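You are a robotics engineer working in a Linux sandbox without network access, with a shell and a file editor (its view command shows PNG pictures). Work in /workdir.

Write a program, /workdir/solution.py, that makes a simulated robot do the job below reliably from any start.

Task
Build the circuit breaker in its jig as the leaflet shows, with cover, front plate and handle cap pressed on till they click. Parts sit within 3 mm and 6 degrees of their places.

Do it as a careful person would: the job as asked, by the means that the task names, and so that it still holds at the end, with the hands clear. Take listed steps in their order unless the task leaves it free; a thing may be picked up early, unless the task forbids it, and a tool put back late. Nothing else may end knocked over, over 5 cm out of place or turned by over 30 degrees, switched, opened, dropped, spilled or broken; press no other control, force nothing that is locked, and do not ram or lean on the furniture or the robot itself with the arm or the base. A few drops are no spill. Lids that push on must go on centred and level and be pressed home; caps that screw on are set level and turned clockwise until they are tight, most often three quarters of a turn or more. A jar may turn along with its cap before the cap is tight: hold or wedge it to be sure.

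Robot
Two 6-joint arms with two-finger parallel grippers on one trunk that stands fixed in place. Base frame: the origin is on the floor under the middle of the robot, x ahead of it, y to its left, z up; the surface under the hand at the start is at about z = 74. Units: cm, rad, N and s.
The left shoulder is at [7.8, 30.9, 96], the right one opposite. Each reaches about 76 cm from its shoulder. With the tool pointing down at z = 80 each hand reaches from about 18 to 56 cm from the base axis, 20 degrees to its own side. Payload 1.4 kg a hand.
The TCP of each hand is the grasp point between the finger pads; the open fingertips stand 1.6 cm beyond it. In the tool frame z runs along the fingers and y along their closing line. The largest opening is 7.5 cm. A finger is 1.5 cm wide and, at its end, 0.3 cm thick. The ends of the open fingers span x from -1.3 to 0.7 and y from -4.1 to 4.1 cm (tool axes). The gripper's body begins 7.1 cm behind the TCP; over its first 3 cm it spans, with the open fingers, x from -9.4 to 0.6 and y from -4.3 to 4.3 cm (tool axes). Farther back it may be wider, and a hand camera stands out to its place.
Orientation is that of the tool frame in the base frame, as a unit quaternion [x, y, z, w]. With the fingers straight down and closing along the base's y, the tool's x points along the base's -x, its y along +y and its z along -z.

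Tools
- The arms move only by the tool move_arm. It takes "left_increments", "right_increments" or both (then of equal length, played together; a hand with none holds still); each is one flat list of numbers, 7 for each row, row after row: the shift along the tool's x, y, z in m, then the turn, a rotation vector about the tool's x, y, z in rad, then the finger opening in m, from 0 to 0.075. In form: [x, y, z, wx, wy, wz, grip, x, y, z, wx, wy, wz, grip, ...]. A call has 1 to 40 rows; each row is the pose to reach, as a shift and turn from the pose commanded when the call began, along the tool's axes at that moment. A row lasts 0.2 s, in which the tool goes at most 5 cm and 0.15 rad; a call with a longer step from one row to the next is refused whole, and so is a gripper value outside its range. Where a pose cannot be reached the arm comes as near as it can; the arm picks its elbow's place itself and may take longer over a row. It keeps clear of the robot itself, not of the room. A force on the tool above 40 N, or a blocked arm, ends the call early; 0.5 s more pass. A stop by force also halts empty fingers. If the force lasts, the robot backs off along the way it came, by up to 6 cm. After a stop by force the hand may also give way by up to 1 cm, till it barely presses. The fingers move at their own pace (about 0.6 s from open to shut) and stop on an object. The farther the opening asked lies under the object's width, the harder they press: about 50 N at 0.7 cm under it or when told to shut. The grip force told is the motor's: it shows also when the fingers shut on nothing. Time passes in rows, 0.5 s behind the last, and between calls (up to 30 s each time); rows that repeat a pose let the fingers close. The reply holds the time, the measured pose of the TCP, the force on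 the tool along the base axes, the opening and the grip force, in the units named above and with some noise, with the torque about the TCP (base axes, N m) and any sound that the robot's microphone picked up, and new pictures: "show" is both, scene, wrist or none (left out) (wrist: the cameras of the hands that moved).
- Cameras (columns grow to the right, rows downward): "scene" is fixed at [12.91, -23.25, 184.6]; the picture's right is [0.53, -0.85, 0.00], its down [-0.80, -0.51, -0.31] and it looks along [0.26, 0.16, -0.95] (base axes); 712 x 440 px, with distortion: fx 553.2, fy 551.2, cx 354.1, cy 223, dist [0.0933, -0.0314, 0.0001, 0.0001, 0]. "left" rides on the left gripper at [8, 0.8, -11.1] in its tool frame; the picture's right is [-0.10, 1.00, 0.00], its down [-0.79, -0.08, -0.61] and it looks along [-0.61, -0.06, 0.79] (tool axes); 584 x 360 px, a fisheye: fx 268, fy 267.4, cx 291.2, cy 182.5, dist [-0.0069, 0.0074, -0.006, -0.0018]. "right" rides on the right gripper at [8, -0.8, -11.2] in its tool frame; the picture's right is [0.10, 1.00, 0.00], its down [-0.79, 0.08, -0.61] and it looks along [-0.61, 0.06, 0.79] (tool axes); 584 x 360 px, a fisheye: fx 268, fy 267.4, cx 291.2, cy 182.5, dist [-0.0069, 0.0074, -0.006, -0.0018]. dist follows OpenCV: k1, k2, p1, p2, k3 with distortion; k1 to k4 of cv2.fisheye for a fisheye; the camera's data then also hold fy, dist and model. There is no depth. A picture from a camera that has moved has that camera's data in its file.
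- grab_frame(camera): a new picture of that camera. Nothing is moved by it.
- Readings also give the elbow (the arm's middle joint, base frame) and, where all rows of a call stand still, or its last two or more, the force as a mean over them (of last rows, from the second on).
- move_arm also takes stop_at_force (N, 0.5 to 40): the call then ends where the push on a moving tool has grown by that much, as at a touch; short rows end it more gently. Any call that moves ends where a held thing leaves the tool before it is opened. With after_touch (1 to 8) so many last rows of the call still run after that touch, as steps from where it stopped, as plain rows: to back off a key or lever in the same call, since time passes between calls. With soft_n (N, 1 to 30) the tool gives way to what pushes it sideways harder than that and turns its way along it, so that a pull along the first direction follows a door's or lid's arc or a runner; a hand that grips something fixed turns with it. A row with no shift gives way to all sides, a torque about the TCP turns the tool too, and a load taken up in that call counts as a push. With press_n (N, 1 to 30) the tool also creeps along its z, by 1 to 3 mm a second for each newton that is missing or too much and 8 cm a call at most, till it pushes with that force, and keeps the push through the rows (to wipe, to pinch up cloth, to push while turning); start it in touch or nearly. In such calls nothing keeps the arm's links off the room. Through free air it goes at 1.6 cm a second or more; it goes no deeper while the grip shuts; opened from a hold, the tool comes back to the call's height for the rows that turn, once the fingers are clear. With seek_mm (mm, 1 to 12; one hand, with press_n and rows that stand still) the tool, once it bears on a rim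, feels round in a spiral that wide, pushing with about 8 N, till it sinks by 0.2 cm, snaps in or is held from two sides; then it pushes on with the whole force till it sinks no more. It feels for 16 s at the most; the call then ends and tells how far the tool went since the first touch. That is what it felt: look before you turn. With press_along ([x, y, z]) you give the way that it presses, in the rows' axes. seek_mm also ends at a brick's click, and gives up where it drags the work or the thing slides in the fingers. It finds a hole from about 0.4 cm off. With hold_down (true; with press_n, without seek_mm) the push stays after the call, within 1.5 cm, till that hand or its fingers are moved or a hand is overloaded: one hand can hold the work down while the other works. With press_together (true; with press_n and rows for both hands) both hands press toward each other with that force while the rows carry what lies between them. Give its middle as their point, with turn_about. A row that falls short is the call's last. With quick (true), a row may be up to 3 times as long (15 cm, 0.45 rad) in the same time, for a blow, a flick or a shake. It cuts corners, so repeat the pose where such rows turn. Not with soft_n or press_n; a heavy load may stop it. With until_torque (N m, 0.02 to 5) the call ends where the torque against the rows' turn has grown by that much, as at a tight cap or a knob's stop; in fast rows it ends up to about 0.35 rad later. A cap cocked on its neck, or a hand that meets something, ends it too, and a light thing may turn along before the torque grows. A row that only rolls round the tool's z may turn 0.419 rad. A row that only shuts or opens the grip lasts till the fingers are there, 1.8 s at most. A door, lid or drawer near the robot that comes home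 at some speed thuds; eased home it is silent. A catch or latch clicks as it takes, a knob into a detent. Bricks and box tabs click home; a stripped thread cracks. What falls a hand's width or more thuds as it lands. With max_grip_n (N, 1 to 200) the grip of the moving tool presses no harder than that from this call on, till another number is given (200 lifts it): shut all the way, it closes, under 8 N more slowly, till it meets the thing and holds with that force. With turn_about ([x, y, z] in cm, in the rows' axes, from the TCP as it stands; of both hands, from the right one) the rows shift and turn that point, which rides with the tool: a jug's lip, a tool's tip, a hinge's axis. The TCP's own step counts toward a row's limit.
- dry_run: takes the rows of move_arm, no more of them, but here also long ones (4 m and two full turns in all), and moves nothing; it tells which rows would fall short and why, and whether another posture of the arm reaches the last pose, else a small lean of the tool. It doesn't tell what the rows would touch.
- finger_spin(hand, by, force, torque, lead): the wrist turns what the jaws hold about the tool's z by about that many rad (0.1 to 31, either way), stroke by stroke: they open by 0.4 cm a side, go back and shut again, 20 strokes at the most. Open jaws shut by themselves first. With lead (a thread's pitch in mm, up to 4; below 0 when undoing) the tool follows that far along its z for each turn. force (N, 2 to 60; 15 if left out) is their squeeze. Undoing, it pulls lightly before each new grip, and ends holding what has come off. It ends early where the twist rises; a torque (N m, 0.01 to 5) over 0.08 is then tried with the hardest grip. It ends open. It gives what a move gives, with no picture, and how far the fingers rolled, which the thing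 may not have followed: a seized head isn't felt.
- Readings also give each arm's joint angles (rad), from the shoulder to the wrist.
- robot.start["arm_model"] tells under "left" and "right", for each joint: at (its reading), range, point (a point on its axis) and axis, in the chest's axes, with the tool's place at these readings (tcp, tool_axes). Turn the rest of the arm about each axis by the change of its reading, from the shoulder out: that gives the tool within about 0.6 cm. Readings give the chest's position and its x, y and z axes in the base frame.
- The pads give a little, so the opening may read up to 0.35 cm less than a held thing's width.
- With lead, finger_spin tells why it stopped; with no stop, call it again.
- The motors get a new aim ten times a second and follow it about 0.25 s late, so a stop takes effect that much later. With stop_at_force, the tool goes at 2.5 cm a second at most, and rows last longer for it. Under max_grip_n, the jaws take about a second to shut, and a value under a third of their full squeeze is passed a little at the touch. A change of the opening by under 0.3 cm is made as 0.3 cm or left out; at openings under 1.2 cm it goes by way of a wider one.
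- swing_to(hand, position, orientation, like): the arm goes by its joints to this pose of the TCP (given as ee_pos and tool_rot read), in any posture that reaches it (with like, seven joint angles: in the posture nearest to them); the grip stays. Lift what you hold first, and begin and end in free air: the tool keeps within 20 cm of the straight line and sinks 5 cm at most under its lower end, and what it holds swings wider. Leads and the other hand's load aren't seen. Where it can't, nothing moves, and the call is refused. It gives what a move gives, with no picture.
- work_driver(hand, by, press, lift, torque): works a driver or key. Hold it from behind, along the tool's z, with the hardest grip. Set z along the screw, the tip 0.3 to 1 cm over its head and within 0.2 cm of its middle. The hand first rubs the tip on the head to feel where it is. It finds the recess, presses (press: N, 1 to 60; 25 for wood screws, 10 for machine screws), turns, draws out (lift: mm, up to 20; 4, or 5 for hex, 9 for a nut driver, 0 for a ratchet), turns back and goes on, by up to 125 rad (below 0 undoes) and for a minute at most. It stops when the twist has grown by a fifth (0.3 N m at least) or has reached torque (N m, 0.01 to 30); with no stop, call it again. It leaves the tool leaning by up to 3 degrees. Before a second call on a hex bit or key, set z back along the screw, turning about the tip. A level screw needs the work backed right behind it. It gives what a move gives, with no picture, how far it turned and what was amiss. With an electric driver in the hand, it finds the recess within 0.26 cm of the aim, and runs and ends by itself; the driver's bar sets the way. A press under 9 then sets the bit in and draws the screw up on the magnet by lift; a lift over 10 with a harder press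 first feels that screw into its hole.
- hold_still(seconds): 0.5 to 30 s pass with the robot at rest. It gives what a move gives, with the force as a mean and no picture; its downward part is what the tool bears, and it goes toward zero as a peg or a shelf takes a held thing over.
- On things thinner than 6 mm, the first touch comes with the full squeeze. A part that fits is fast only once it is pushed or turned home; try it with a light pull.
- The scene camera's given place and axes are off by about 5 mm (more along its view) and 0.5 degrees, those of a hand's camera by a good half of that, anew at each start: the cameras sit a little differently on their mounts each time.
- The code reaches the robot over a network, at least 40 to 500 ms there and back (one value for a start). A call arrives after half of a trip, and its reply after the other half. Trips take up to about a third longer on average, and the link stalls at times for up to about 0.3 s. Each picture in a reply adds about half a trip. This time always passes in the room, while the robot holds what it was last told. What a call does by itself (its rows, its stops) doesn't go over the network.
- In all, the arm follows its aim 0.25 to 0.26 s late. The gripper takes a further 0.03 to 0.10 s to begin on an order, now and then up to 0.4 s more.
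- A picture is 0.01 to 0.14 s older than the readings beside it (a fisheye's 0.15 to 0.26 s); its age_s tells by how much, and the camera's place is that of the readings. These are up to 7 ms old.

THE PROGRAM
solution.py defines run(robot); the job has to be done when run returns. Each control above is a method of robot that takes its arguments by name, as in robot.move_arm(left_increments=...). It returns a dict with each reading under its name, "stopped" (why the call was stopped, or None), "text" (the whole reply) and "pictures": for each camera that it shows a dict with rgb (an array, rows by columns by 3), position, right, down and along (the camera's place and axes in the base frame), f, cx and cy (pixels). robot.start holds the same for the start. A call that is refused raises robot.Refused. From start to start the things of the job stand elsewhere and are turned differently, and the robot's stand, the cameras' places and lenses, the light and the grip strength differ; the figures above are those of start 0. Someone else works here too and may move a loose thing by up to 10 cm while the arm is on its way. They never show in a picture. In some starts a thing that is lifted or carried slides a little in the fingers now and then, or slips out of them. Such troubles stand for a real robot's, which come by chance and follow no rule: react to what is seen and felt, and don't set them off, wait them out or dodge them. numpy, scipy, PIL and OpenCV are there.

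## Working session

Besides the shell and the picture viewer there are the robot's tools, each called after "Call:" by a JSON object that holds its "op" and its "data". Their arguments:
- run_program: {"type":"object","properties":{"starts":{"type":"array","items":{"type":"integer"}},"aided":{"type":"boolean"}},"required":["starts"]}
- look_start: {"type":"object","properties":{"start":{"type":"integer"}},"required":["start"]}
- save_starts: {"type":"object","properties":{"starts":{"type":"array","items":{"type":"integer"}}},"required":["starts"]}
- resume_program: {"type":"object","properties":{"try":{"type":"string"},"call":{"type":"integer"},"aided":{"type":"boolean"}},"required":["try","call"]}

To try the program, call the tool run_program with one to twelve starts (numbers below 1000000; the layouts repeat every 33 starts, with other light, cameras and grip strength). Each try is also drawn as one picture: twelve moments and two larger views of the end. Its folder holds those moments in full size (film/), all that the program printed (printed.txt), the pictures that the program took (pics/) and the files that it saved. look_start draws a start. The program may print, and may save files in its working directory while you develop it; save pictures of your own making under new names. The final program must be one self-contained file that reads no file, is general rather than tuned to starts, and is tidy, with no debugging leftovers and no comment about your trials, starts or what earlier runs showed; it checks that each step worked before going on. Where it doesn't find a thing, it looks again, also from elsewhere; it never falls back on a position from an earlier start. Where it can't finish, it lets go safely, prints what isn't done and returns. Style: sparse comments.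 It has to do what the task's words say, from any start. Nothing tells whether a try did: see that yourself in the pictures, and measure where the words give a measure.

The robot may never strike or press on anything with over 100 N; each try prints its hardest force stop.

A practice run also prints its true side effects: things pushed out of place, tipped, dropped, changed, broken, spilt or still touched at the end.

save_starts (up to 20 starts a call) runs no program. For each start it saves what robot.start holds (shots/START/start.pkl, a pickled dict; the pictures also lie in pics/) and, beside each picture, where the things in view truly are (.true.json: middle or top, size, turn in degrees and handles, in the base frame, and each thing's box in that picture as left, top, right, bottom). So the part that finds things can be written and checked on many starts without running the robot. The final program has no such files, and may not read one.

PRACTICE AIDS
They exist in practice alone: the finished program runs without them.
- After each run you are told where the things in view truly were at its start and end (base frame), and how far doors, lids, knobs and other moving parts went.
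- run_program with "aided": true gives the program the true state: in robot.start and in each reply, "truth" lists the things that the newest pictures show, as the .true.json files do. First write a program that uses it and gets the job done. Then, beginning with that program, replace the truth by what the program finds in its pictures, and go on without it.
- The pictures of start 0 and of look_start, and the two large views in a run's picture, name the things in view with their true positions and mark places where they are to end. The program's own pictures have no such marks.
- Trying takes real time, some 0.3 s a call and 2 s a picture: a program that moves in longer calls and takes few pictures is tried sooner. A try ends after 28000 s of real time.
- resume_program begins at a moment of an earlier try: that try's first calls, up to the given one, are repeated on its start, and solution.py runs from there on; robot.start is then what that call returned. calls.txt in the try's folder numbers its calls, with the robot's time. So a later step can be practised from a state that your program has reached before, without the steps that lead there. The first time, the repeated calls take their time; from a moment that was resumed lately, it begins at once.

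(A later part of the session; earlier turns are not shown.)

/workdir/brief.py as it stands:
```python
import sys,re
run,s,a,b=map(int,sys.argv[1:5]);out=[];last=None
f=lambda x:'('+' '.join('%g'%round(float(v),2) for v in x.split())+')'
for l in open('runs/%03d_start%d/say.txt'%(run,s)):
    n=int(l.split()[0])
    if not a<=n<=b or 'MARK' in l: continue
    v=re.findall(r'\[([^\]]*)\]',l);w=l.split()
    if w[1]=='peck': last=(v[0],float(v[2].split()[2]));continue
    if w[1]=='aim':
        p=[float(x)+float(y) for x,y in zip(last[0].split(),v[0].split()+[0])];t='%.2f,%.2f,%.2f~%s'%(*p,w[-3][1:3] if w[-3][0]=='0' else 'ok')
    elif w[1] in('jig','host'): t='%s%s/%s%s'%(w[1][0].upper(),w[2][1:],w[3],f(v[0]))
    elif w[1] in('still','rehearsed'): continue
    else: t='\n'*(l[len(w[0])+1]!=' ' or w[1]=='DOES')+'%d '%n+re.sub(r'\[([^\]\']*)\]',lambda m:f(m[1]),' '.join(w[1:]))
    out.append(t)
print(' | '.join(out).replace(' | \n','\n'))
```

```bash
cd /workdir && cat src/l_work.py
```

```text
# ---------------------------------------------------------------- taking and putting down

def stand_off(world, plan):
    arm, tool, relief = plan.arm, plan.thing.place @ plan.grasp, world.relief()
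    arm.grip = plan.opening
    top = shifted(tool, EZ * (relief.headroom(arm, tool) + 0.7))
    for back in (3, 1.5, 0):
        way = np.array([shifted(top, -tool[:3, 2] * s) for s in np.linspace(0, back, 4)])
        if arm.room(way).min() > 0 and relief.air(arm, way).min() > 0.5:
            break
    return way[-1]


def grab(world, plan):
    arm, thing = plan.arm, plan.thing
    tool, high = thing.place @ plan.grasp, np.inf
    for allowed in (0.3, 0.35, 0.5, 0.6):
        arm.stroke(tool, world.relief().headroom(arm, tool))
        off = untwist(inv(tool) @ arm.tool)
        say('   at', off[:3], np.degrees(off[3:]), arm.force)
        before, high = high, arm.tool[2, 3] - tool[2, 3]
        down = high < max(0.7, before - 0.25) and norm(arm.learn(0.7, 0.7)) < allowed
        if down or high > max(0.7, before - 0.25):
            break
    if not down:
        raise Trouble('the fingers do not get down round the %s' % thing.kind.name, thing.middle)
    if plan.grasps is PINCHES:
        arm.lower(shifted(tool, -EZ), 1)
    arm.set_grip(0)
    say('   grip %.2f of %.2f' % (arm.opening, plan.width))
    if not max(plan.width - 0.4, plan.width / 3) < arm.opening < plan.span + 0.3:
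        arm.release(plan.opening)
        raise Trouble('the fingers missed the %s' % thing.kind.name, thing.middle)
    world.things.remove(thing)
    arm.held = Held(world, arm, thing, inv(plan.shut @ twist(untwist(inv(tool) @ arm.tool) * (1, 0, 1, 0, 1, 0))))


def fetch(world, plan, wary):
    arm, thing = plan.arm, plan.thing
    near = stand_off(world, plan)
    world.travel(arm, shifted(near, EZ * 2), plan.opening)
    arm.rehearse(near)
    view = arm.picture()
    confirm(world, view, thing)
    if wary and intruder(world, view, (thing.place @ plan.grasp)[:3, 3], 7, thing):
        raise Trouble('something stands next to the %s' % thing.kind.name, thing.middle)
    grab(world, plan)


def hand_over(world, plan):
    """Each hand comes in from its own side; the one that gives keeps still till the other has hold."""
    giver, onward, taker = plan.arm, plan.onward, plan.onward.arm
    offered, away = plan.goal @ inv(giver.held.place), EY * 8 * np.sign(giver.chain.base[1])
    waiting = shifted(plan.goal @ onward.grasp, EZ * 6 - away)
    world.travel(giver, shifted(offered, away))
    world.drive(taker, waiting, onward.opening)
    giver.slide(offered)
    onward.thing = Thing(BARRIER, giver.tool @ giver.held.place)
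    world.things.append(onward.thing)
    try:
        near = stand_off(world, onward)
        taker.slide(near)
        taker.rehearse(near)
        grab(world, onward)
    except Trouble as trouble:
        world.things.remove(onward.thing)
        taker.slide(shifted(taker.tool, EZ * 3))
        taker.slide(waiting)
        raise Trouble(str(trouble))
    giver.release(giver.opening + 1.6)
    giver.slide(giver.tool @ pose(EZ * -5), 1.5)
    giver.slide(shifted(giver.tool, away))


def let_go(world, arm, place, host=None):
    """Opens the fingers as wide as there is room for and takes the hand up. Gives the part and the pose that it was let go at."""
    held, relief = arm.held, world.relief()
    arm.relax()
    tool = arm.tool
    least = np.clip(relief.gap(tool, held.width + 0.4), 0.05, 0.35) - 0.05
    spreads = list(itertools.takewhile(lambda s: relief.gap(tool, held.width + s + 0.4) > least, np.arange(0.3, 2, 0.2)))
    thing = Thing(held.kind, place, host, True)
    thing.home = True if not host or held.kind.clicks and arm.clicked else None
    world.things.append(thing)
    arm.release(held.width + max(spreads + [0.6]))
    arm.slide(shifted(arm.tool, EZ * (world.relief().headroom(arm, arm.tool) + 1)), 1.2)
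    return thing, tool


def put_down(world, arm, goal, wary):
    held, kind = arm.held, arm.held.kind
    tool = goal @ inv(held.place)
    near = shifted(tool, EZ * (world.relief().headroom(arm, tool) + 2.5))
    world.travel(arm, shifted(near, EZ * 2))
    arm.rehearse(near)
    view = arm.picture()
    held.slid(world, view)
    middle = apply(goal, kind.shape.centre)
    if wary and intruder(world, view, middle, kind.shape.radius + 3):
        raise Trouble('the spot for the %s is not free' % kind.name, middle)
    tool = goal @ inv(held.place)
    if arm.room(tool) < -0.1 or world.relief().gap(tool, held.width) < -0.3:
        tool = shifted(near, -EZ * (apply(near @ held.place, kind.shape.points)[:, 2].min() - TABLE))
    arm.stroke(shifted(tool, -EZ * 0.6), near[2, 3] - tool[2, 3] - 1)
    place, rest = arm.tool @ held.place, kind.rests[rest_of(kind, goal)]
    say('   down', (place - goal)[:3, 3], arm.force)
    if arm.tool[2, 3] > tool[2, 3] + 0.7:
        raise Trouble('the spot for the %s is not free' % kind.name, middle)
    level = turn(EZ, heading(place @ inv(rest))) @ rest
    let_go(world, arm, shifted(level, (apply(place, kind.balance) - apply(level, kind.balance)) * (1, 1, 0) + EZ * TABLE))
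    if kind is BARRIER:
        look_again(world, middle)


def set_aside(world, arm):
    """Puts what the hand holds on a free spot of the table."""
    kind, relief = arm.held.kind, world.relief()
    rest = kind.rests[rest_of(kind, arm.tool @ arm.held.place)]
    goals = np.array([shifted(turn(EZ, a), spot) @ pose(-apply(rest, kind.shape.centre) * (1, 1, 0)) @ rest
                      for spot in free_spots(world, kind, relief) for a in range(0, 360, 15)])
    tools = goals @ inv(arm.held.place)
    cost = strain(arm, tools, 4) + np.linalg.norm(tools[:, :3, 3] - arm.tool[:3, 3], axis=1) / 30 + DICE.random(len(tools))
    put_down(world, arm, goals[np.argmin(cost + 9 * np.maximum(0.2 - relief.gap(tools, arm.opening + 1.5), 0))], False)


# ---------------------------------------------------------------- fitting a part in

class Doubt:
    """How far a part may truly be from where it is believed to be, narrowed down by where it comes to rest."""

    SPOTS = np.array(list(itertools.product(np.arange(-0.48, 0.5, 0.04), repeat=2)))

    def __init__(self, sight, vague):
        self.errors = (DICE.standard_t(4, (3000, 3)) * 0.05 + DICE.standard_t(3, (3000, 1)) * 0.1 * sight) * vague
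        self.short, self.weights = 0.4 * DICE.random(3000) ** 4, np.ones(3000)

    def passing(self, xy, play, blur):
        off = np.abs(xy[..., None, :] + self.errors[:, :2])
        return 0.9 / (1 + np.exp(np.minimum((off - play) / blur, 30))).prod(-1)

    def aim(self, gates):
        return self.SPOTS[np.argmax(self.passing(self.SPOTS, gates[:, 1:].min(0), 0.03) @ self.weights)]

    def through(self, rest, gates, lowest, highest):
        """Takes in where the part came to rest; gives the chance that it has passed these guides."""
        z, free, held_up = rest[2] + self.errors[:, 2], 1, 0.003
        for level, *play in gates:
            passes = self.passing(rest[:2], play, 0.02)
            held_up, free = held_up + free * (1 - passes) * np.exp(-0.5 * ((z - level) / 0.1) ** 2), free * passes
        down = free * np.exp(-0.5 * ((z - np.clip(z, lowest, highest + self.short)) / 0.1) ** 2)
        self.weights, chance = self.weights * (held_up + down), self.weights @ down
        return chance / self.weights.sum()


def peck(arm, seat, top, levels):
    """Lowers the held part over its seat from level to level, till it is held up. Gives where it has got to."""
    levels = np.hstack([levels[0]] + [np.linspace(a, b, int((a - b) / 1.2) + 2)[1:] for a, b in zip(levels, levels[1:])])
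    for k, z in enumerate(levels):
        tool = shifted(seat @ inv(arm.held.place), EZ * z)
        if k:
            arm.lower(tool, levels[k - 1] - z)
        else:
            arm.stroke(tool, top - z)
            arm.learn(0.3)
        off = untwist(inv(seat) @ arm.tool @ arm.held.place)
        say('   peck', off[:3], np.degrees(off[3:]), '%.2f' % z, arm.force, arm.clicked)
        if off[2] > z + 0.5:
            break
    return off[:3]


def feel_in(world, plan):
    """Brings the held part down into its seat, a little aside each time that it comes to rest on a rim."""
    arm, held, kind, relief = plan.arm, plan.arm.held, plan.thing.kind, world.relief()
    seat, doubt, arm.clicked = world.jig.place @ plan.goal, None, False
    tool = seat @ inv(held.place)
    top = max(relief.headroom(arm, tool), kind.gates[0, 0] + 0.6)
    edge_on = kind is BARRIER or abs(tool[0, :3] @ held.sight) > 0.85
    world.travel(arm, shifted(tool, EZ * (top + 2.3)))
    arm.rehearse(shifted(tool, EZ * (top + 0.3)))
    for attempt in range(24):
        moved = not doubt
        if attempt % 3 == 1 or not doubt:
            view = arm.picture()
            seen = find_seat(world, view, kind, plan.goal)
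            seat = seat @ twist(untwist(inv(seat) @ seen) / 2) if doubt else seen
            moved |= held.slid(world, view)
        if edge_on and (moved or kind is BARRIER):
            arm.slide(shifted(arm.tool, EZ * (max(top + 1.5, 5.5) - (arm.tool @ held.place - seat)[2, 3])), 1.5)
            side = side_view(world, arm, plan.goal)
            moved |= bool(side) and measure_held(world, arm, side, plan.goal, seat, 0 if moved else 0.2)
        if moved:
            tool = world.jig.place @ plan.goal @ inv(held.place)
            doubt = Doubt(held.deep * held.sight @ held.place[:3, :3], held.vague)
            drop = max(0.1 - relief.holding(tool, held.width), 0)
            if drop > max(kind.drop + 0.3, kind.gates[-1, 0] / 2) or arm.room(tool) < -0.1:
                raise Trouble('the %s sits badly in the fingers' % kind.name)
            top = max(relief.headroom(arm, tool), kind.gates[0, 0] + 0.6)
            floor = drop - 0.3 if drop > 0.3 else -0.9
            gates = kind.gates[kind.gates[:, 0] > min(floor + 0.25, kind.gates[0, 0] - 0.01)]
        aim = doubt.aim(gates)
        rest = peck(arm, seat @ pose((*aim, 0)), top, sorted({max(z - 0.9, floor) for z in (*gates[:, 0], 0)}, reverse=True))
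        chance = doubt.through(rest + (*aim, 0), gates, -9 if drop else 0, max(drop, 0.3 * kind.clicks))
        say('   aim', aim, 'through %.2f drop %.2f' % (chance, drop))
        if chance > max(0.9 - 0.1 * attempt, 0.5) or arm.clicked and kind.clicks:
            return
    raise Trouble('the %s does not go in' % kind.name)


def push(world, arm, tool, width, forces):
    """Presses with the fingertips on the top of a part, over where they held it."""
    opening, back = arm.grip, arm.tool
    arm.set_grip(width - 1.1)
    arm.stroke(shifted(tool, -EZ * (world.relief().gap(tool, arm.grip) + 0.4)), 2.4)
    arm.press(apply(arm.tool, (0.1, 0, 1.6)), forces)
    arm.slide(back, 1.2)
    arm.set_grip(opening)


def take_back(world, plan, thing, place, grasp):
    """Takes hold again of a part that lies askew in its seat."""
    again = copy.copy(plan)
    again.thing, again.opening, again.grasp, again.shut = thing, plan.arm.grip, grasp, grasp
    seat, thing.local = thing.local, place
    try:
        grab(world, again)
    finally:
        thing.local = seat


def settle(world, plan, thing, tool, fussy):
    """Sees to it that a part which was let go at that pose is home."""
    arm, kind, back, opening = plan.arm, thing.kind, plan.arm.tool, plan.arm.grip
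    for pushes in range(3):
        home, place = sits(world, arm, thing)
        if home and not kind.clicks:
            thing.local = place
            return
        say('   DOES NOT SIT')
        off = np.full(6, 9) if place is None else np.abs(untwist(inv(thing.local) @ place))
        if (off > (1.2, 1.2, 3, 0.3, 0.3, 0.3)).any():
            raise Trouble('the %s is not in its place' % kind.name)
        if norm(arm.tool - back) > 1:
            world.travel(arm, shifted(back, EZ * 2), opening)
            arm.slide(back)
        if pushes == 2 or off[:2].max() > 0.5:
            break
        push(world, arm, tool, plan.width, FIRM if kind.clicks else (8,))
        if kind.clicks and arm.clicked:
            return
    if fussy:
        take_back(world, plan, thing, place, inv(thing.place) @ tool)
        raise Trouble('the %s does not sit right' % kind.name)
    world.doubts.append('the %s may not be home' % kind.name)


def insert(world, plan, fussy):
    arm, held, kind, seat = plan.arm, plan.arm.held, plan.thing.kind, world.jig.place @ plan.goal
    try:
        feel_in(world, plan)
    except Trouble:
        if not arm.held and norm((arm.tool @ held.place - seat)[:2, 3]) < 4:
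            world.things.append(Thing(kind, plan.goal, world.jig, True))
            world.things[-1].home = None
        raise
    if kind.clicks and not arm.clicked:
        arm.press(apply(arm.tool @ held.place, kind.shape.centre), FIRM)
        if not arm.clicked and norm((arm.tool @ held.place - seat)[:3, 3]) > 0.8:
            raise Trouble('the %s does not click' % kind.name)
    say('   end', untwist(inv(seat) @ arm.tool @ held.place)[:3])
    thing, tool = let_go(world, arm, plan.goal, world.jig)
    if not thing.home:
        settle(world, plan, thing, tool, fussy)
        thing.home = True


def empty_hands(world):
    for arm in world.arms:
        if arm.held:
            set_aside(world, arm)


def next_move(world, kind, seat):
    things = [t for t in world.all(kind) if t.host is not world.jig]
    if not things:
        look_everywhere(world)
        raise Trouble('no %s is to be seen' % kind.name)
    for thing in things:
        if not thing.sure:
            examine(world, thing)
    return plan_move(world, things, seat)


def carry_out(world, plan, troubles):
    """Does what is left to do of a plan."""
    if not any(arm.held for arm in world.arms):
        fetch(world, plan, troubles < 2)
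    if plan.onward and plan.arm.held:
        hand_over(world, plan)
    plan = plan.onward or plan
    if plan.drop is None:
        put_down(world, plan.arm, plan.goal, troubles < 2)
    else:
        insert(world, plan, troubles < 6)
        if plan.thing.kind in ORDER[:ORDER.index(COVER)]:
            check_neighbours(world, plan.arm)


def put_right(world):
    """Looks after the parts in the jig that may not be home, and takes out one that is not. Gives that move."""
    for thing in [t for t in world.things if t.home is None]:
        recheck(world, thing)
    for thing in [t for t in world.things if not t.home]:
        plan = relay(world, thing, rest=rest_of(thing.kind, thing.place))
        if np.isinf(plan.cost):
            raise Trouble('the %s lies askew in the jig, out of reach of the fingers' % thing.kind.name)
        thing.home = None
        return plan


def advance(world):
    """Brings the next part to its seat, by way of other spots on the table where need be."""
    troubles, spot, plan, left = 0, None, None, len(open_steps(world))
    for _ in range(18):
        try:
            if spot is not None:
                look_again(world, spot)
                spot = None
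            mark(world, troubles)
            if not any(arm.held and arm.held.kind is BARRIER and arm.held.troubles < 2 for arm in world.arms):
                plan = None
                empty_hands(world)
                world.solve(1)
                plan = put_right(world)
                if not plan and len(open_steps(world)) < left:
                    return
                plan = plan or next_move(world, *open_steps(world)[0])
            say(plan.thing.kind.name, (plan.onward or plan).goal[:3, 3], describe(world, plan))
            carry_out(world, plan, troubles)
        except Trouble as trouble:
            say('TROUBLE', trouble)
            troubles, spot = troubles + 1, trouble.spot
            if troubles > 8:
                raise
            if plan:
                plan.shun()
            for arm in world.arms:
                if arm.held:
                    arm.held.troubles += 1
    raise Trouble('a part cannot be brought to its place')


def clear_away(world):
    for _ in range(4):
        try:
            empty_hands(world)
            for arm in world.arms:
                world.park(arm)
            return
        except Trouble as trouble:
            print('While clearing away:', trouble)


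def open_steps(world):
    return [(kind, seat) for kind in ORDER for seat in kind.seats if not world.all(JIG) or not world.occupant(kind, seat)]


def run(robot):
    world = World(robot)
    try:
        take_stock(world)
        while open_steps(world):
            advance(world)
    except Trouble as trouble:
        print('Stopped: %s. Not fitted: %s.' % (trouble, ', '.join(kind.name for kind, _ in open_steps(world))))
    clear_away(world)
    if world.doubts:
        print('Not sure: %s.' % '; '.join(world.doubts))
    elif not open_steps(world):
        print('The circuit breaker is built.')
```

View /workdir/runs/023_start29/film.png

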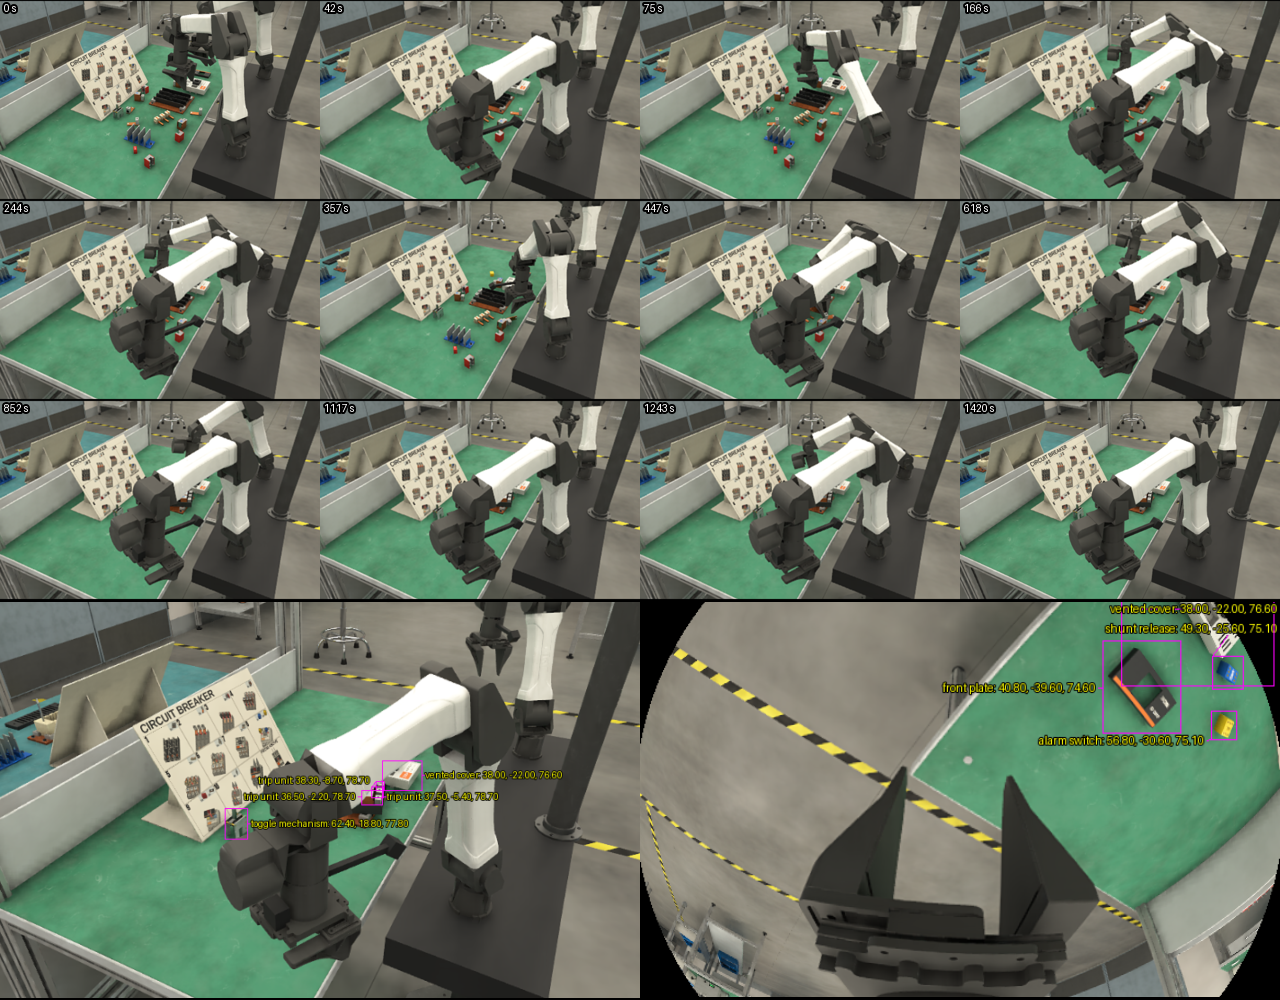

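```bash
cd /workdir && python3 brief.py 23 29 262 296
```

```text
J.74/850(0.01 -0.12 0.08) | 265 sits 0.90 149 | 265 off (-0.04 0.19 -0.12) (1.01 -0.16 0.09) misfit 2.5 | J.74/850(0.01 -0.1 0.08)
265 trip unit (-5.46 -3.4 1.31) trip (60 1) Ry35/35d0.5=4.7 | 268 sight 0.59+0.72 (0.07 -0.37 -0.07) -0.8 | 268 solved (-0 -0 -0.01) (0.02 0 0) | 269 at (-0.12 0.05 -0.03) (0.07 0.06 0.08) (-0.2 0.4 1.3) | 270 grip 1.94 of 2.00 | 271 held 0.65 (-0.43 -0 0.46) (0.01 0.26 -0.02) bias -0.22 | J.66/823(0.12 -0.24 0.05) | J.76/603(-0.05 -0.2 -0.14) | 278 side 0.57 (-0.56 -0 0.07) (-0 0.01 0) | 0.02,-0.02,0.48~.9 | 280 end (0.14 -0.25 0.52) | 282 WEDGED 2.18 2.6399999999999997 | J.37/692(-0.02 -0.1 0.2) | 284 sits 0.64 178 | 284 off (-0.23 -0.37 2.08) (-0.9 6.75 -0.67) misfit 546.5 | J.29/998(0 -0.23 -0.06) | 288 sits 0.57 246 | 288 off (-1.28 -0.39 2.14) (1.02 3.51 6.49) misfit 536.8 | J.25/759(0.03 -0.01 -0.08) | 290 sits 0.61 198 | 290 off (-1.33 -0.51 1.99) (0.61 3.81 8.96) misfit 745.0 | J.26/953(-0.04 0.09 -0.02) | 292 sits 0.74 250 | 292 off (-1.34 0.48 1.26) (0.09 4.59 10.64) misfit 572.5
292 DOES NOT SIT
292 TROUBLE the trip unit is not in its place | J.29/1009(-0.01 -0.18 0.04) | 294 sits 0.62 251 | 294 off (-1.23 -0.2 1.03) (2.86 3.08 14.56) misfit 126.6 | J.25/760(0.03 -0.01 -0.07) | 296 sits 0.61 199 | 296 off (-1.44 -0.26 1.18) (1.33 4.06 14.36) misfit 349.7
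```

```bash
cd /workdir && cat src/f_arm.py src/g_relief.py
```

```text
# ---------------------------------------------------------------- an arm

SLIDING = np.array([5, 12, 4, 5, 5, 6]) / 1000  # how far a moving joint trails its command
DOWNWARD = np.array([-1, 1, 1, -1, -1, -1])  # the way that each joint turns at the end of a downward stroke
LEAD, RUN_UP = SLIDING * DOWNWARD, np.array([25, 25, 30, 40, 25, 25]) / 1000 * DOWNWARD
STIFFNESS = np.array([80, 80, 80, 10, 10, 10])  # N m a rad
OPEN, FIRM = 7.5, (20, 29, 36)


class Arm:
    """One arm. Its errors: joint offsets (6), sag (4), place of its base (6) and of its camera (6)."""

    def __init__(self, robot, side):
        self.robot, self.side, self.chain = robot, side, Chain(robot.start, side)
        self.errors, self.trim, self.grip = np.zeros(22), np.zeros(3), OPEN
        self.held, self.latest, self.clicked, self.arrived = None, None, False, True
        self.note(robot.start)
        self.command = self.reading
        self.told_mount = self.mount = inv(self.reading) @ View(robot.start['pictures'][side]).told

    def note(self, reply):
        self.reading = pose(reply[self.side + '_ee_pos'], Rotation.from_quat(reply[self.side + '_tool_rot']).as_matrix())
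        self.q, self.opening = self.chain.inverse(self.reading), reply[self.side + '_opening']
        self.force = np.array(reply[self.side + '_wrist_force'])

    def stand(self, errors):
        return pose(self.chain.base) @ twist(errors[10:16]) @ pose(-self.chain.base)

    def true(self, q, errors=None, loads=None):
        errors = self.errors if errors is None else errors
        loads = self.chain.loads(q) if loads is None else loads
        return self.stand(errors) @ self.chain.forward(q + errors[:6] + loads * np.r_[0, errors[6:10], 0])

    def aim(self, t):
        """The joint readings at which the tool truly is at t."""
        q = bent = self.chain.inverse(inv(self.stand(self.errors)) @ t) - self.errors[:6]
        for _ in range(2):
            q = bent - self.chain.loads(q) * np.r_[0, self.errors[6:10], 0]
        return q

    def room(self, t):
        return self.chain.room(self.aim(t))

    @property
    def tool(self):
        return self.true(self.q)

    @property
    def eye(self):
        return twist(self.errors[16:]) @ self.mount

    def picture(self):
        view = View(self.robot.grab_frame(camera=self.side)['pictures'][self.side])
        view.arm, view.opening, view.held, view.beside = self, self.opening, self.held, []
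        view.q = self.chain.inverse(view.told @ inv(self.told_mount))
        self.locate(view)
        self.latest = view
        return view

    def locate(self, view):
        view.tool = self.true(view.q)
        view.place = view.tool @ self.eye

    def play(self, path, grip=None):
        """Commands these joint angles, one a row."""
        self.grip = self.grip if grip is None else float(np.clip(grip, 0, OPEN))
        path = np.vstack([self.chain.inverse(self.command), self.chain.within(path)])
        pieces = (self.lengths(path) / 4.3).astype(int) + 1
        poses = self.chain.forward(np.vstack([np.linspace(a, b, n + 1)[1:] for a, b, n in zip(path, path[1:], pieces)]))
        for part in np.array_split(poses, (len(poses) + 39) // 40):
            rows = np.c_[untwist(inv(self.command) @ part), np.full(len(part), self.grip)] / (100, 100, 100, 1, 1, 1, 100)
            try:
                reply = self.robot.move_arm(**{self.side + '_increments': rows.ravel().tolist()})
            except self.robot.Refused as refusal:
                raise Trouble('a move was refused: %s' % refusal)
            self.note(reply)
            self.clicked |= any(sound in str(reply.get('heard')) for sound in ('snap', 'click'))
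            if 'heard' in reply or reply['stopped']:
                say('   HEARD', reply.get('heard'), reply['stopped'])
            short = re.search(r'out of reach.*?row (\d+)', reply['text'])
            if short:
                say('   SHORT', reply['text'][short.start():][:150].split('\n')[0])
            self.command = part[int(short[1]) - 1 if short else -1]
            if reply['stopped']:
                self.command, self.trim = self.reading, np.zeros(3)
            self.arrived = not (short or reply['stopped'])
            if not self.arrived:
                break
        if self.held and (self.opening < self.held.width / 2 or 'left the tool' in str(reply['stopped'])):
            kind, self.held = self.held.kind, None
            raise Trouble('the %s slipped out of the fingers' % kind.name, self.tool[:3, 3])

    def follow(self, path, speed, grip=None):
        """Runs along a path of joint readings, leading each joint by its friction."""
        lead, last, rows = np.zeros(6), self.q, []
        for q in self.timed(path, speed):
            moving = np.abs(q - last) > 0.0015
            lead, last = np.where(moving, np.sign(q - last) * SLIDING, lead), np.where(moving, q, last)
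            rows.append(q + lead)
        self.play(np.array(rows + rows[-1:]), grip)

    def lengths(self, path):
        t = self.chain.forward(path)
        steps = untwist(inv(t[:-1]) @ t[1:])
        return np.maximum(np.linalg.norm(steps[:, :3], axis=1), np.linalg.norm(steps[:, 3:], axis=1) * 30)

    def timed(self, path, speed):
        """Rows along a finely given path, easing in and out; speed in cm a row."""
        along = np.r_[0, np.cumsum(self.lengths(path) + 1e-9)]
        count = int(along[-1] / speed) + 1
        pace = np.r_[0.3, 0.65, np.ones(count - 1), 0.65, 0.3] if count > 1 else np.ones(1)
        marks = np.cumsum(pace) / pace.sum() * along[-1]
        return np.stack([np.interp(marks, along, joint) for joint in path.T], 1)

    def line(self, a, b):
        shift, swing = b[:3, 3] - a[:3, 3], rotvec(b[:3, :3] @ a[:3, :3].T)
        shares = np.linspace(0, 1, int(norm(shift) + 20 * norm(swing)) + 2)
        return self.aim(np.array([pose(a[:3, 3] + s * shift, rot(s * swing) @ a[:3, :3]) for s in shares]))

    def slide(self, t, speed=2.0):
        self.follow(self.line(self.tool, t), speed)

    def descent(self, t, length):
        return self.aim(np.array([shifted(t, EZ * h) for h in np.r_[np.linspace(length, 0, int(length / 0.4) + 2), 0]]))

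    def stroke(self, t, length):
        """Comes down to a pose from that far above it, each joint from the same side every time."""
        down = self.descent(t, length)
        up = self.line(self.tool, shifted(self.tool, EZ * max(t[2, 3] + length - self.tool[2, 3], 0)))
        way = self.timed(np.vstack([up, np.linspace(up[-1], down[0] - RUN_UP, 20)]), 1.8)
        self.play(np.vstack([way, down[0] - np.outer((1, 0.65, 0.3), RUN_UP), down]) + LEAD)

    def lower(self, t, length):
        self.play(self.descent(t, length)[1:] + LEAD)

    def learn(self, across, down=0.0):
        """Takes shares of how far the last stroke has missed as an error in what is believed to be commanded."""
        meant = self.chain.forward(self.chain.inverse(self.command) - LEAD)
        miss = np.clip(self.reading[:3, 3] - meant[:3, 3], (-1.2, -1.2, -0.45), 1.2)
        if self.arrived:
            trim = np.clip(self.trim + miss * (across, across, down), -0.8, 0.8)
            self.command = shifted(self.command, trim - self.trim) @ pose(r=rot(untwist(inv(meant) @ self.reading)[3:] * down / 4))
            self.trim = trim
        return miss

    def rehearse(self, t):
        for _ in range(3):
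            self.stroke(t, 1.2)
            miss, self.trim = self.learn(0.7, 0.9), np.zeros(3)
            say('   rehearsed', miss)
            if norm(miss[:2]) < 0.35 and abs(miss[2]) < 0.44:
                break

    def press(self, point, forces):
        """Pushes straight down at a point, harder each time till it clicks: each joint's spring is loaded with its share."""
        q = self.q + self.errors[:6]
        pivots = np.vstack([self.chain.base, self.chain.joints(q)])[[0, 1, 2, 3, 4, 4]]
        levers = (self.chain.axes(q) * np.cross(apply(inv(self.stand(self.errors)), point) - pivots, -EZ)).sum(1) / 100
        start, load, gain = self.q + LEAD, 3, 1
        for force in forces:
            self.play(start + np.outer(np.r_[np.linspace(load, force * gain, 7), [force * gain] * 3], levers / STIFFNESS))
            say('   pressed', force, self.force, self.clicked)
            if self.clicked:
                break
            load, gain = force * gain, np.clip(gain * force / max(norm(self.force), 1), 0.7, 1.3)
        self.relax()

    def relax(self):
        path = np.array([self.chain.inverse(self.command), self.q])
        self.play(np.linspace(*path, int(self.lengths(path)[0] / 2.5) + 2)[1:])

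        for _ in range(3):
            self.play(np.tile(self.chain.inverse(self.command), (2, 1)), opening)
            if self.arrived:
                break

    def release(self, opening):
        """Opens the fingers, but does not leave them wedged between other things."""
        self.held, shut = None, self.opening
        self.set_grip(opening)
        if self.opening < self.grip - 0.2: say('   WEDGED', self.opening, self.grip)
        if shut + 0.65 < self.opening < self.grip - 0.2:
            self.set_grip(self.opening - 0.3)


# ---------------------------------------------------------------- free room

def lattice(x0, x1, y0, y1, z0, z1, step):
    ticks = [np.linspace(a, b, int((b - a) / step + 0.9) + 1) for a, b in ((x0, x1), (y0, y1), (z0, z1))]
    points = np.array(list(itertools.product(*ticks)))
    return points[((points == (x0, y0, z0)) | (points == (x1, y1, z1))).any(1)]


FINGER_POINTS = np.array([(x, y, z) for z in np.r_[1.63:0:-0.2, -0.1:-1.5:-0.3, -2:-6.2:-0.7] for near, far, inner, outer in [finger_at(z)]
                          for x in np.linspace(far - 0.2, near, int((near - far) / 0.3) + 2) for y in (inner, outer)])
HAND_POINTS = np.vstack([lattice(-9.4, 0.8, -4.6, 4.6, -10, -7, 1.6), lattice(6.3, 9.7, -2.4, 2.4, -13.5, -10, 1.6),
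                         lattice(0.8, 6.3, -1, 1, -12, -10.5, 1.6), lattice(-8.5, 0, -4.5, 4.5, -26, -12, 2.5)])
TRUNK = [v for _, v in [box('black', 0, 16.3, -43, 43, 0, 87)] + mirrored([peg('black', (6, 30, 0), 9, 101)])]


def finger_points(opening):
    half = FINGER_POINTS + np.multiply.outer(opening, EY / 2)[..., None, :]
    return np.concatenate([half, half * (1, -1, 1)], -2)


class Relief:
    """The height of whatever stands over each spot of the table, each thing widened by its margin."""

    CELL, CORNER, SIZE = 0.1, np.array([0.0, -90.0]), (1100, 1800)

    def __init__(self, things):
        self.fine = np.full(self.SIZE, TABLE, np.float32)
        solids = [(v, 0) for v in TRUNK] + [(apply(place, v), margin) for shape, place, margin in things for v in shape.solids]
        for v, margin in sorted(solids, key=lambda s: s[0][:, 2].max()):
            hull = cv2.convexHull(((v[:, :2] - self.CORNER)[:, ::-1] * 16 / self.CELL).astype(np.int32))
            cv2.fillConvexPoly(self.fine, hull, float(v[:, 2].max()), shift=4)
            if margin >= self.CELL:
                cv2.polylines(self.fine, [hull], True, float(v[:, 2].max()), int(2 * margin / self.CELL), shift=4)
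        self.wide = cv2.dilate(self.fine, np.ones((21, 21), np.uint8))

    def over(self, points, heights):
        cells = np.rint((points[..., :2] - self.CORNER) / self.CELL).astype(int)
        row, column = np.clip(cells[..., 0], 0, self.SIZE[0] - 1), np.clip(cells[..., 1], 0, self.SIZE[1] - 1)
        return (points[..., 2] - heights[row, column]).min(-1)

    def gap(self, tools, opening):
        """How far the hand could sink from each of these poses."""
        if tools.ndim > 2 and len(tools) > 100:
            return np.concatenate([self.gap(tools[k:k + 100], opening[k:k + 100] if np.ndim(opening) else opening)
                                   for k in range(0, len(tools), 100)])
        return np.minimum(self.over(apply(tools, finger_points(opening)), self.fine),
                          self.over(apply(tools, HAND_POINTS), self.wide) - 0.6)

    def holding(self, tools, width):
        """The same for fingers that hold a part and have to let go of it."""
        return np.minimum(self.gap(tools, np.maximum(width - 0.2, 0)), self.gap(tools, width + 0.5))

    def air(self, arm, tools):
        """The same, with a wide berth and with what the hand holds."""
        points = [HAND_POINTS, finger_points(max(arm.opening, arm.grip))[::5]]
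        if arm.held:
            points.append(apply(arm.held.place, arm.held.kind.shape.marks[::4]))
        return self.over(apply(tools, np.vstack(points)), self.wide)

    def headroom(self, arm, tool):
        """How far over a pose a stroke has to begin."""
        return max(0.5 - self.air(arm, np.array([tool, arm.true(arm.aim(tool) - RUN_UP * (1, 0, 0, 0, 1, 1))])).min(), 1.5)


def route(arm, goal, relief):
    """A path of joint readings to a pose: up, across and down; drawn in on the way where need be."""
    start, chain = arm.tool, arm.chain
    for least, drawn_in, rise in itertools.product((-0.1, -9), (False, True), (0, 1.5, 3, 5, 7, 10, 13, 17)):
        level = max(start[2, 3], goal[2, 3]) + rise
        for low in (True, False):
            tops = [shifted(t, EZ * (rise if low else level - t[2, 3])) for t in (start, goal)]
            stops = [arm.aim(t) for t in tops]
            if drawn_in:
                stops[1:1] = [chain.inverse(shifted(turn(EZ, np.degrees(q[0])) @ shifted(DOWN, (28, 0, 0)),
                                                    (*chain.base[:2], 100))) for q in stops]
            across = np.vstack([np.linspace(a, b, int(np.abs(a - b).max() * 40) + 2) for a, b in zip(stops, stops[1:])])
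            if chain.room(across).min() > least and relief.air(arm, arm.true(chain.within(across))).min() > 1.5:
                return chain.within(np.vstack([arm.line(start, tops[0]), across, arm.line(tops[1], goal)]))
    raise OutOfReach('no free way for the %s hand' % arm.side)
```

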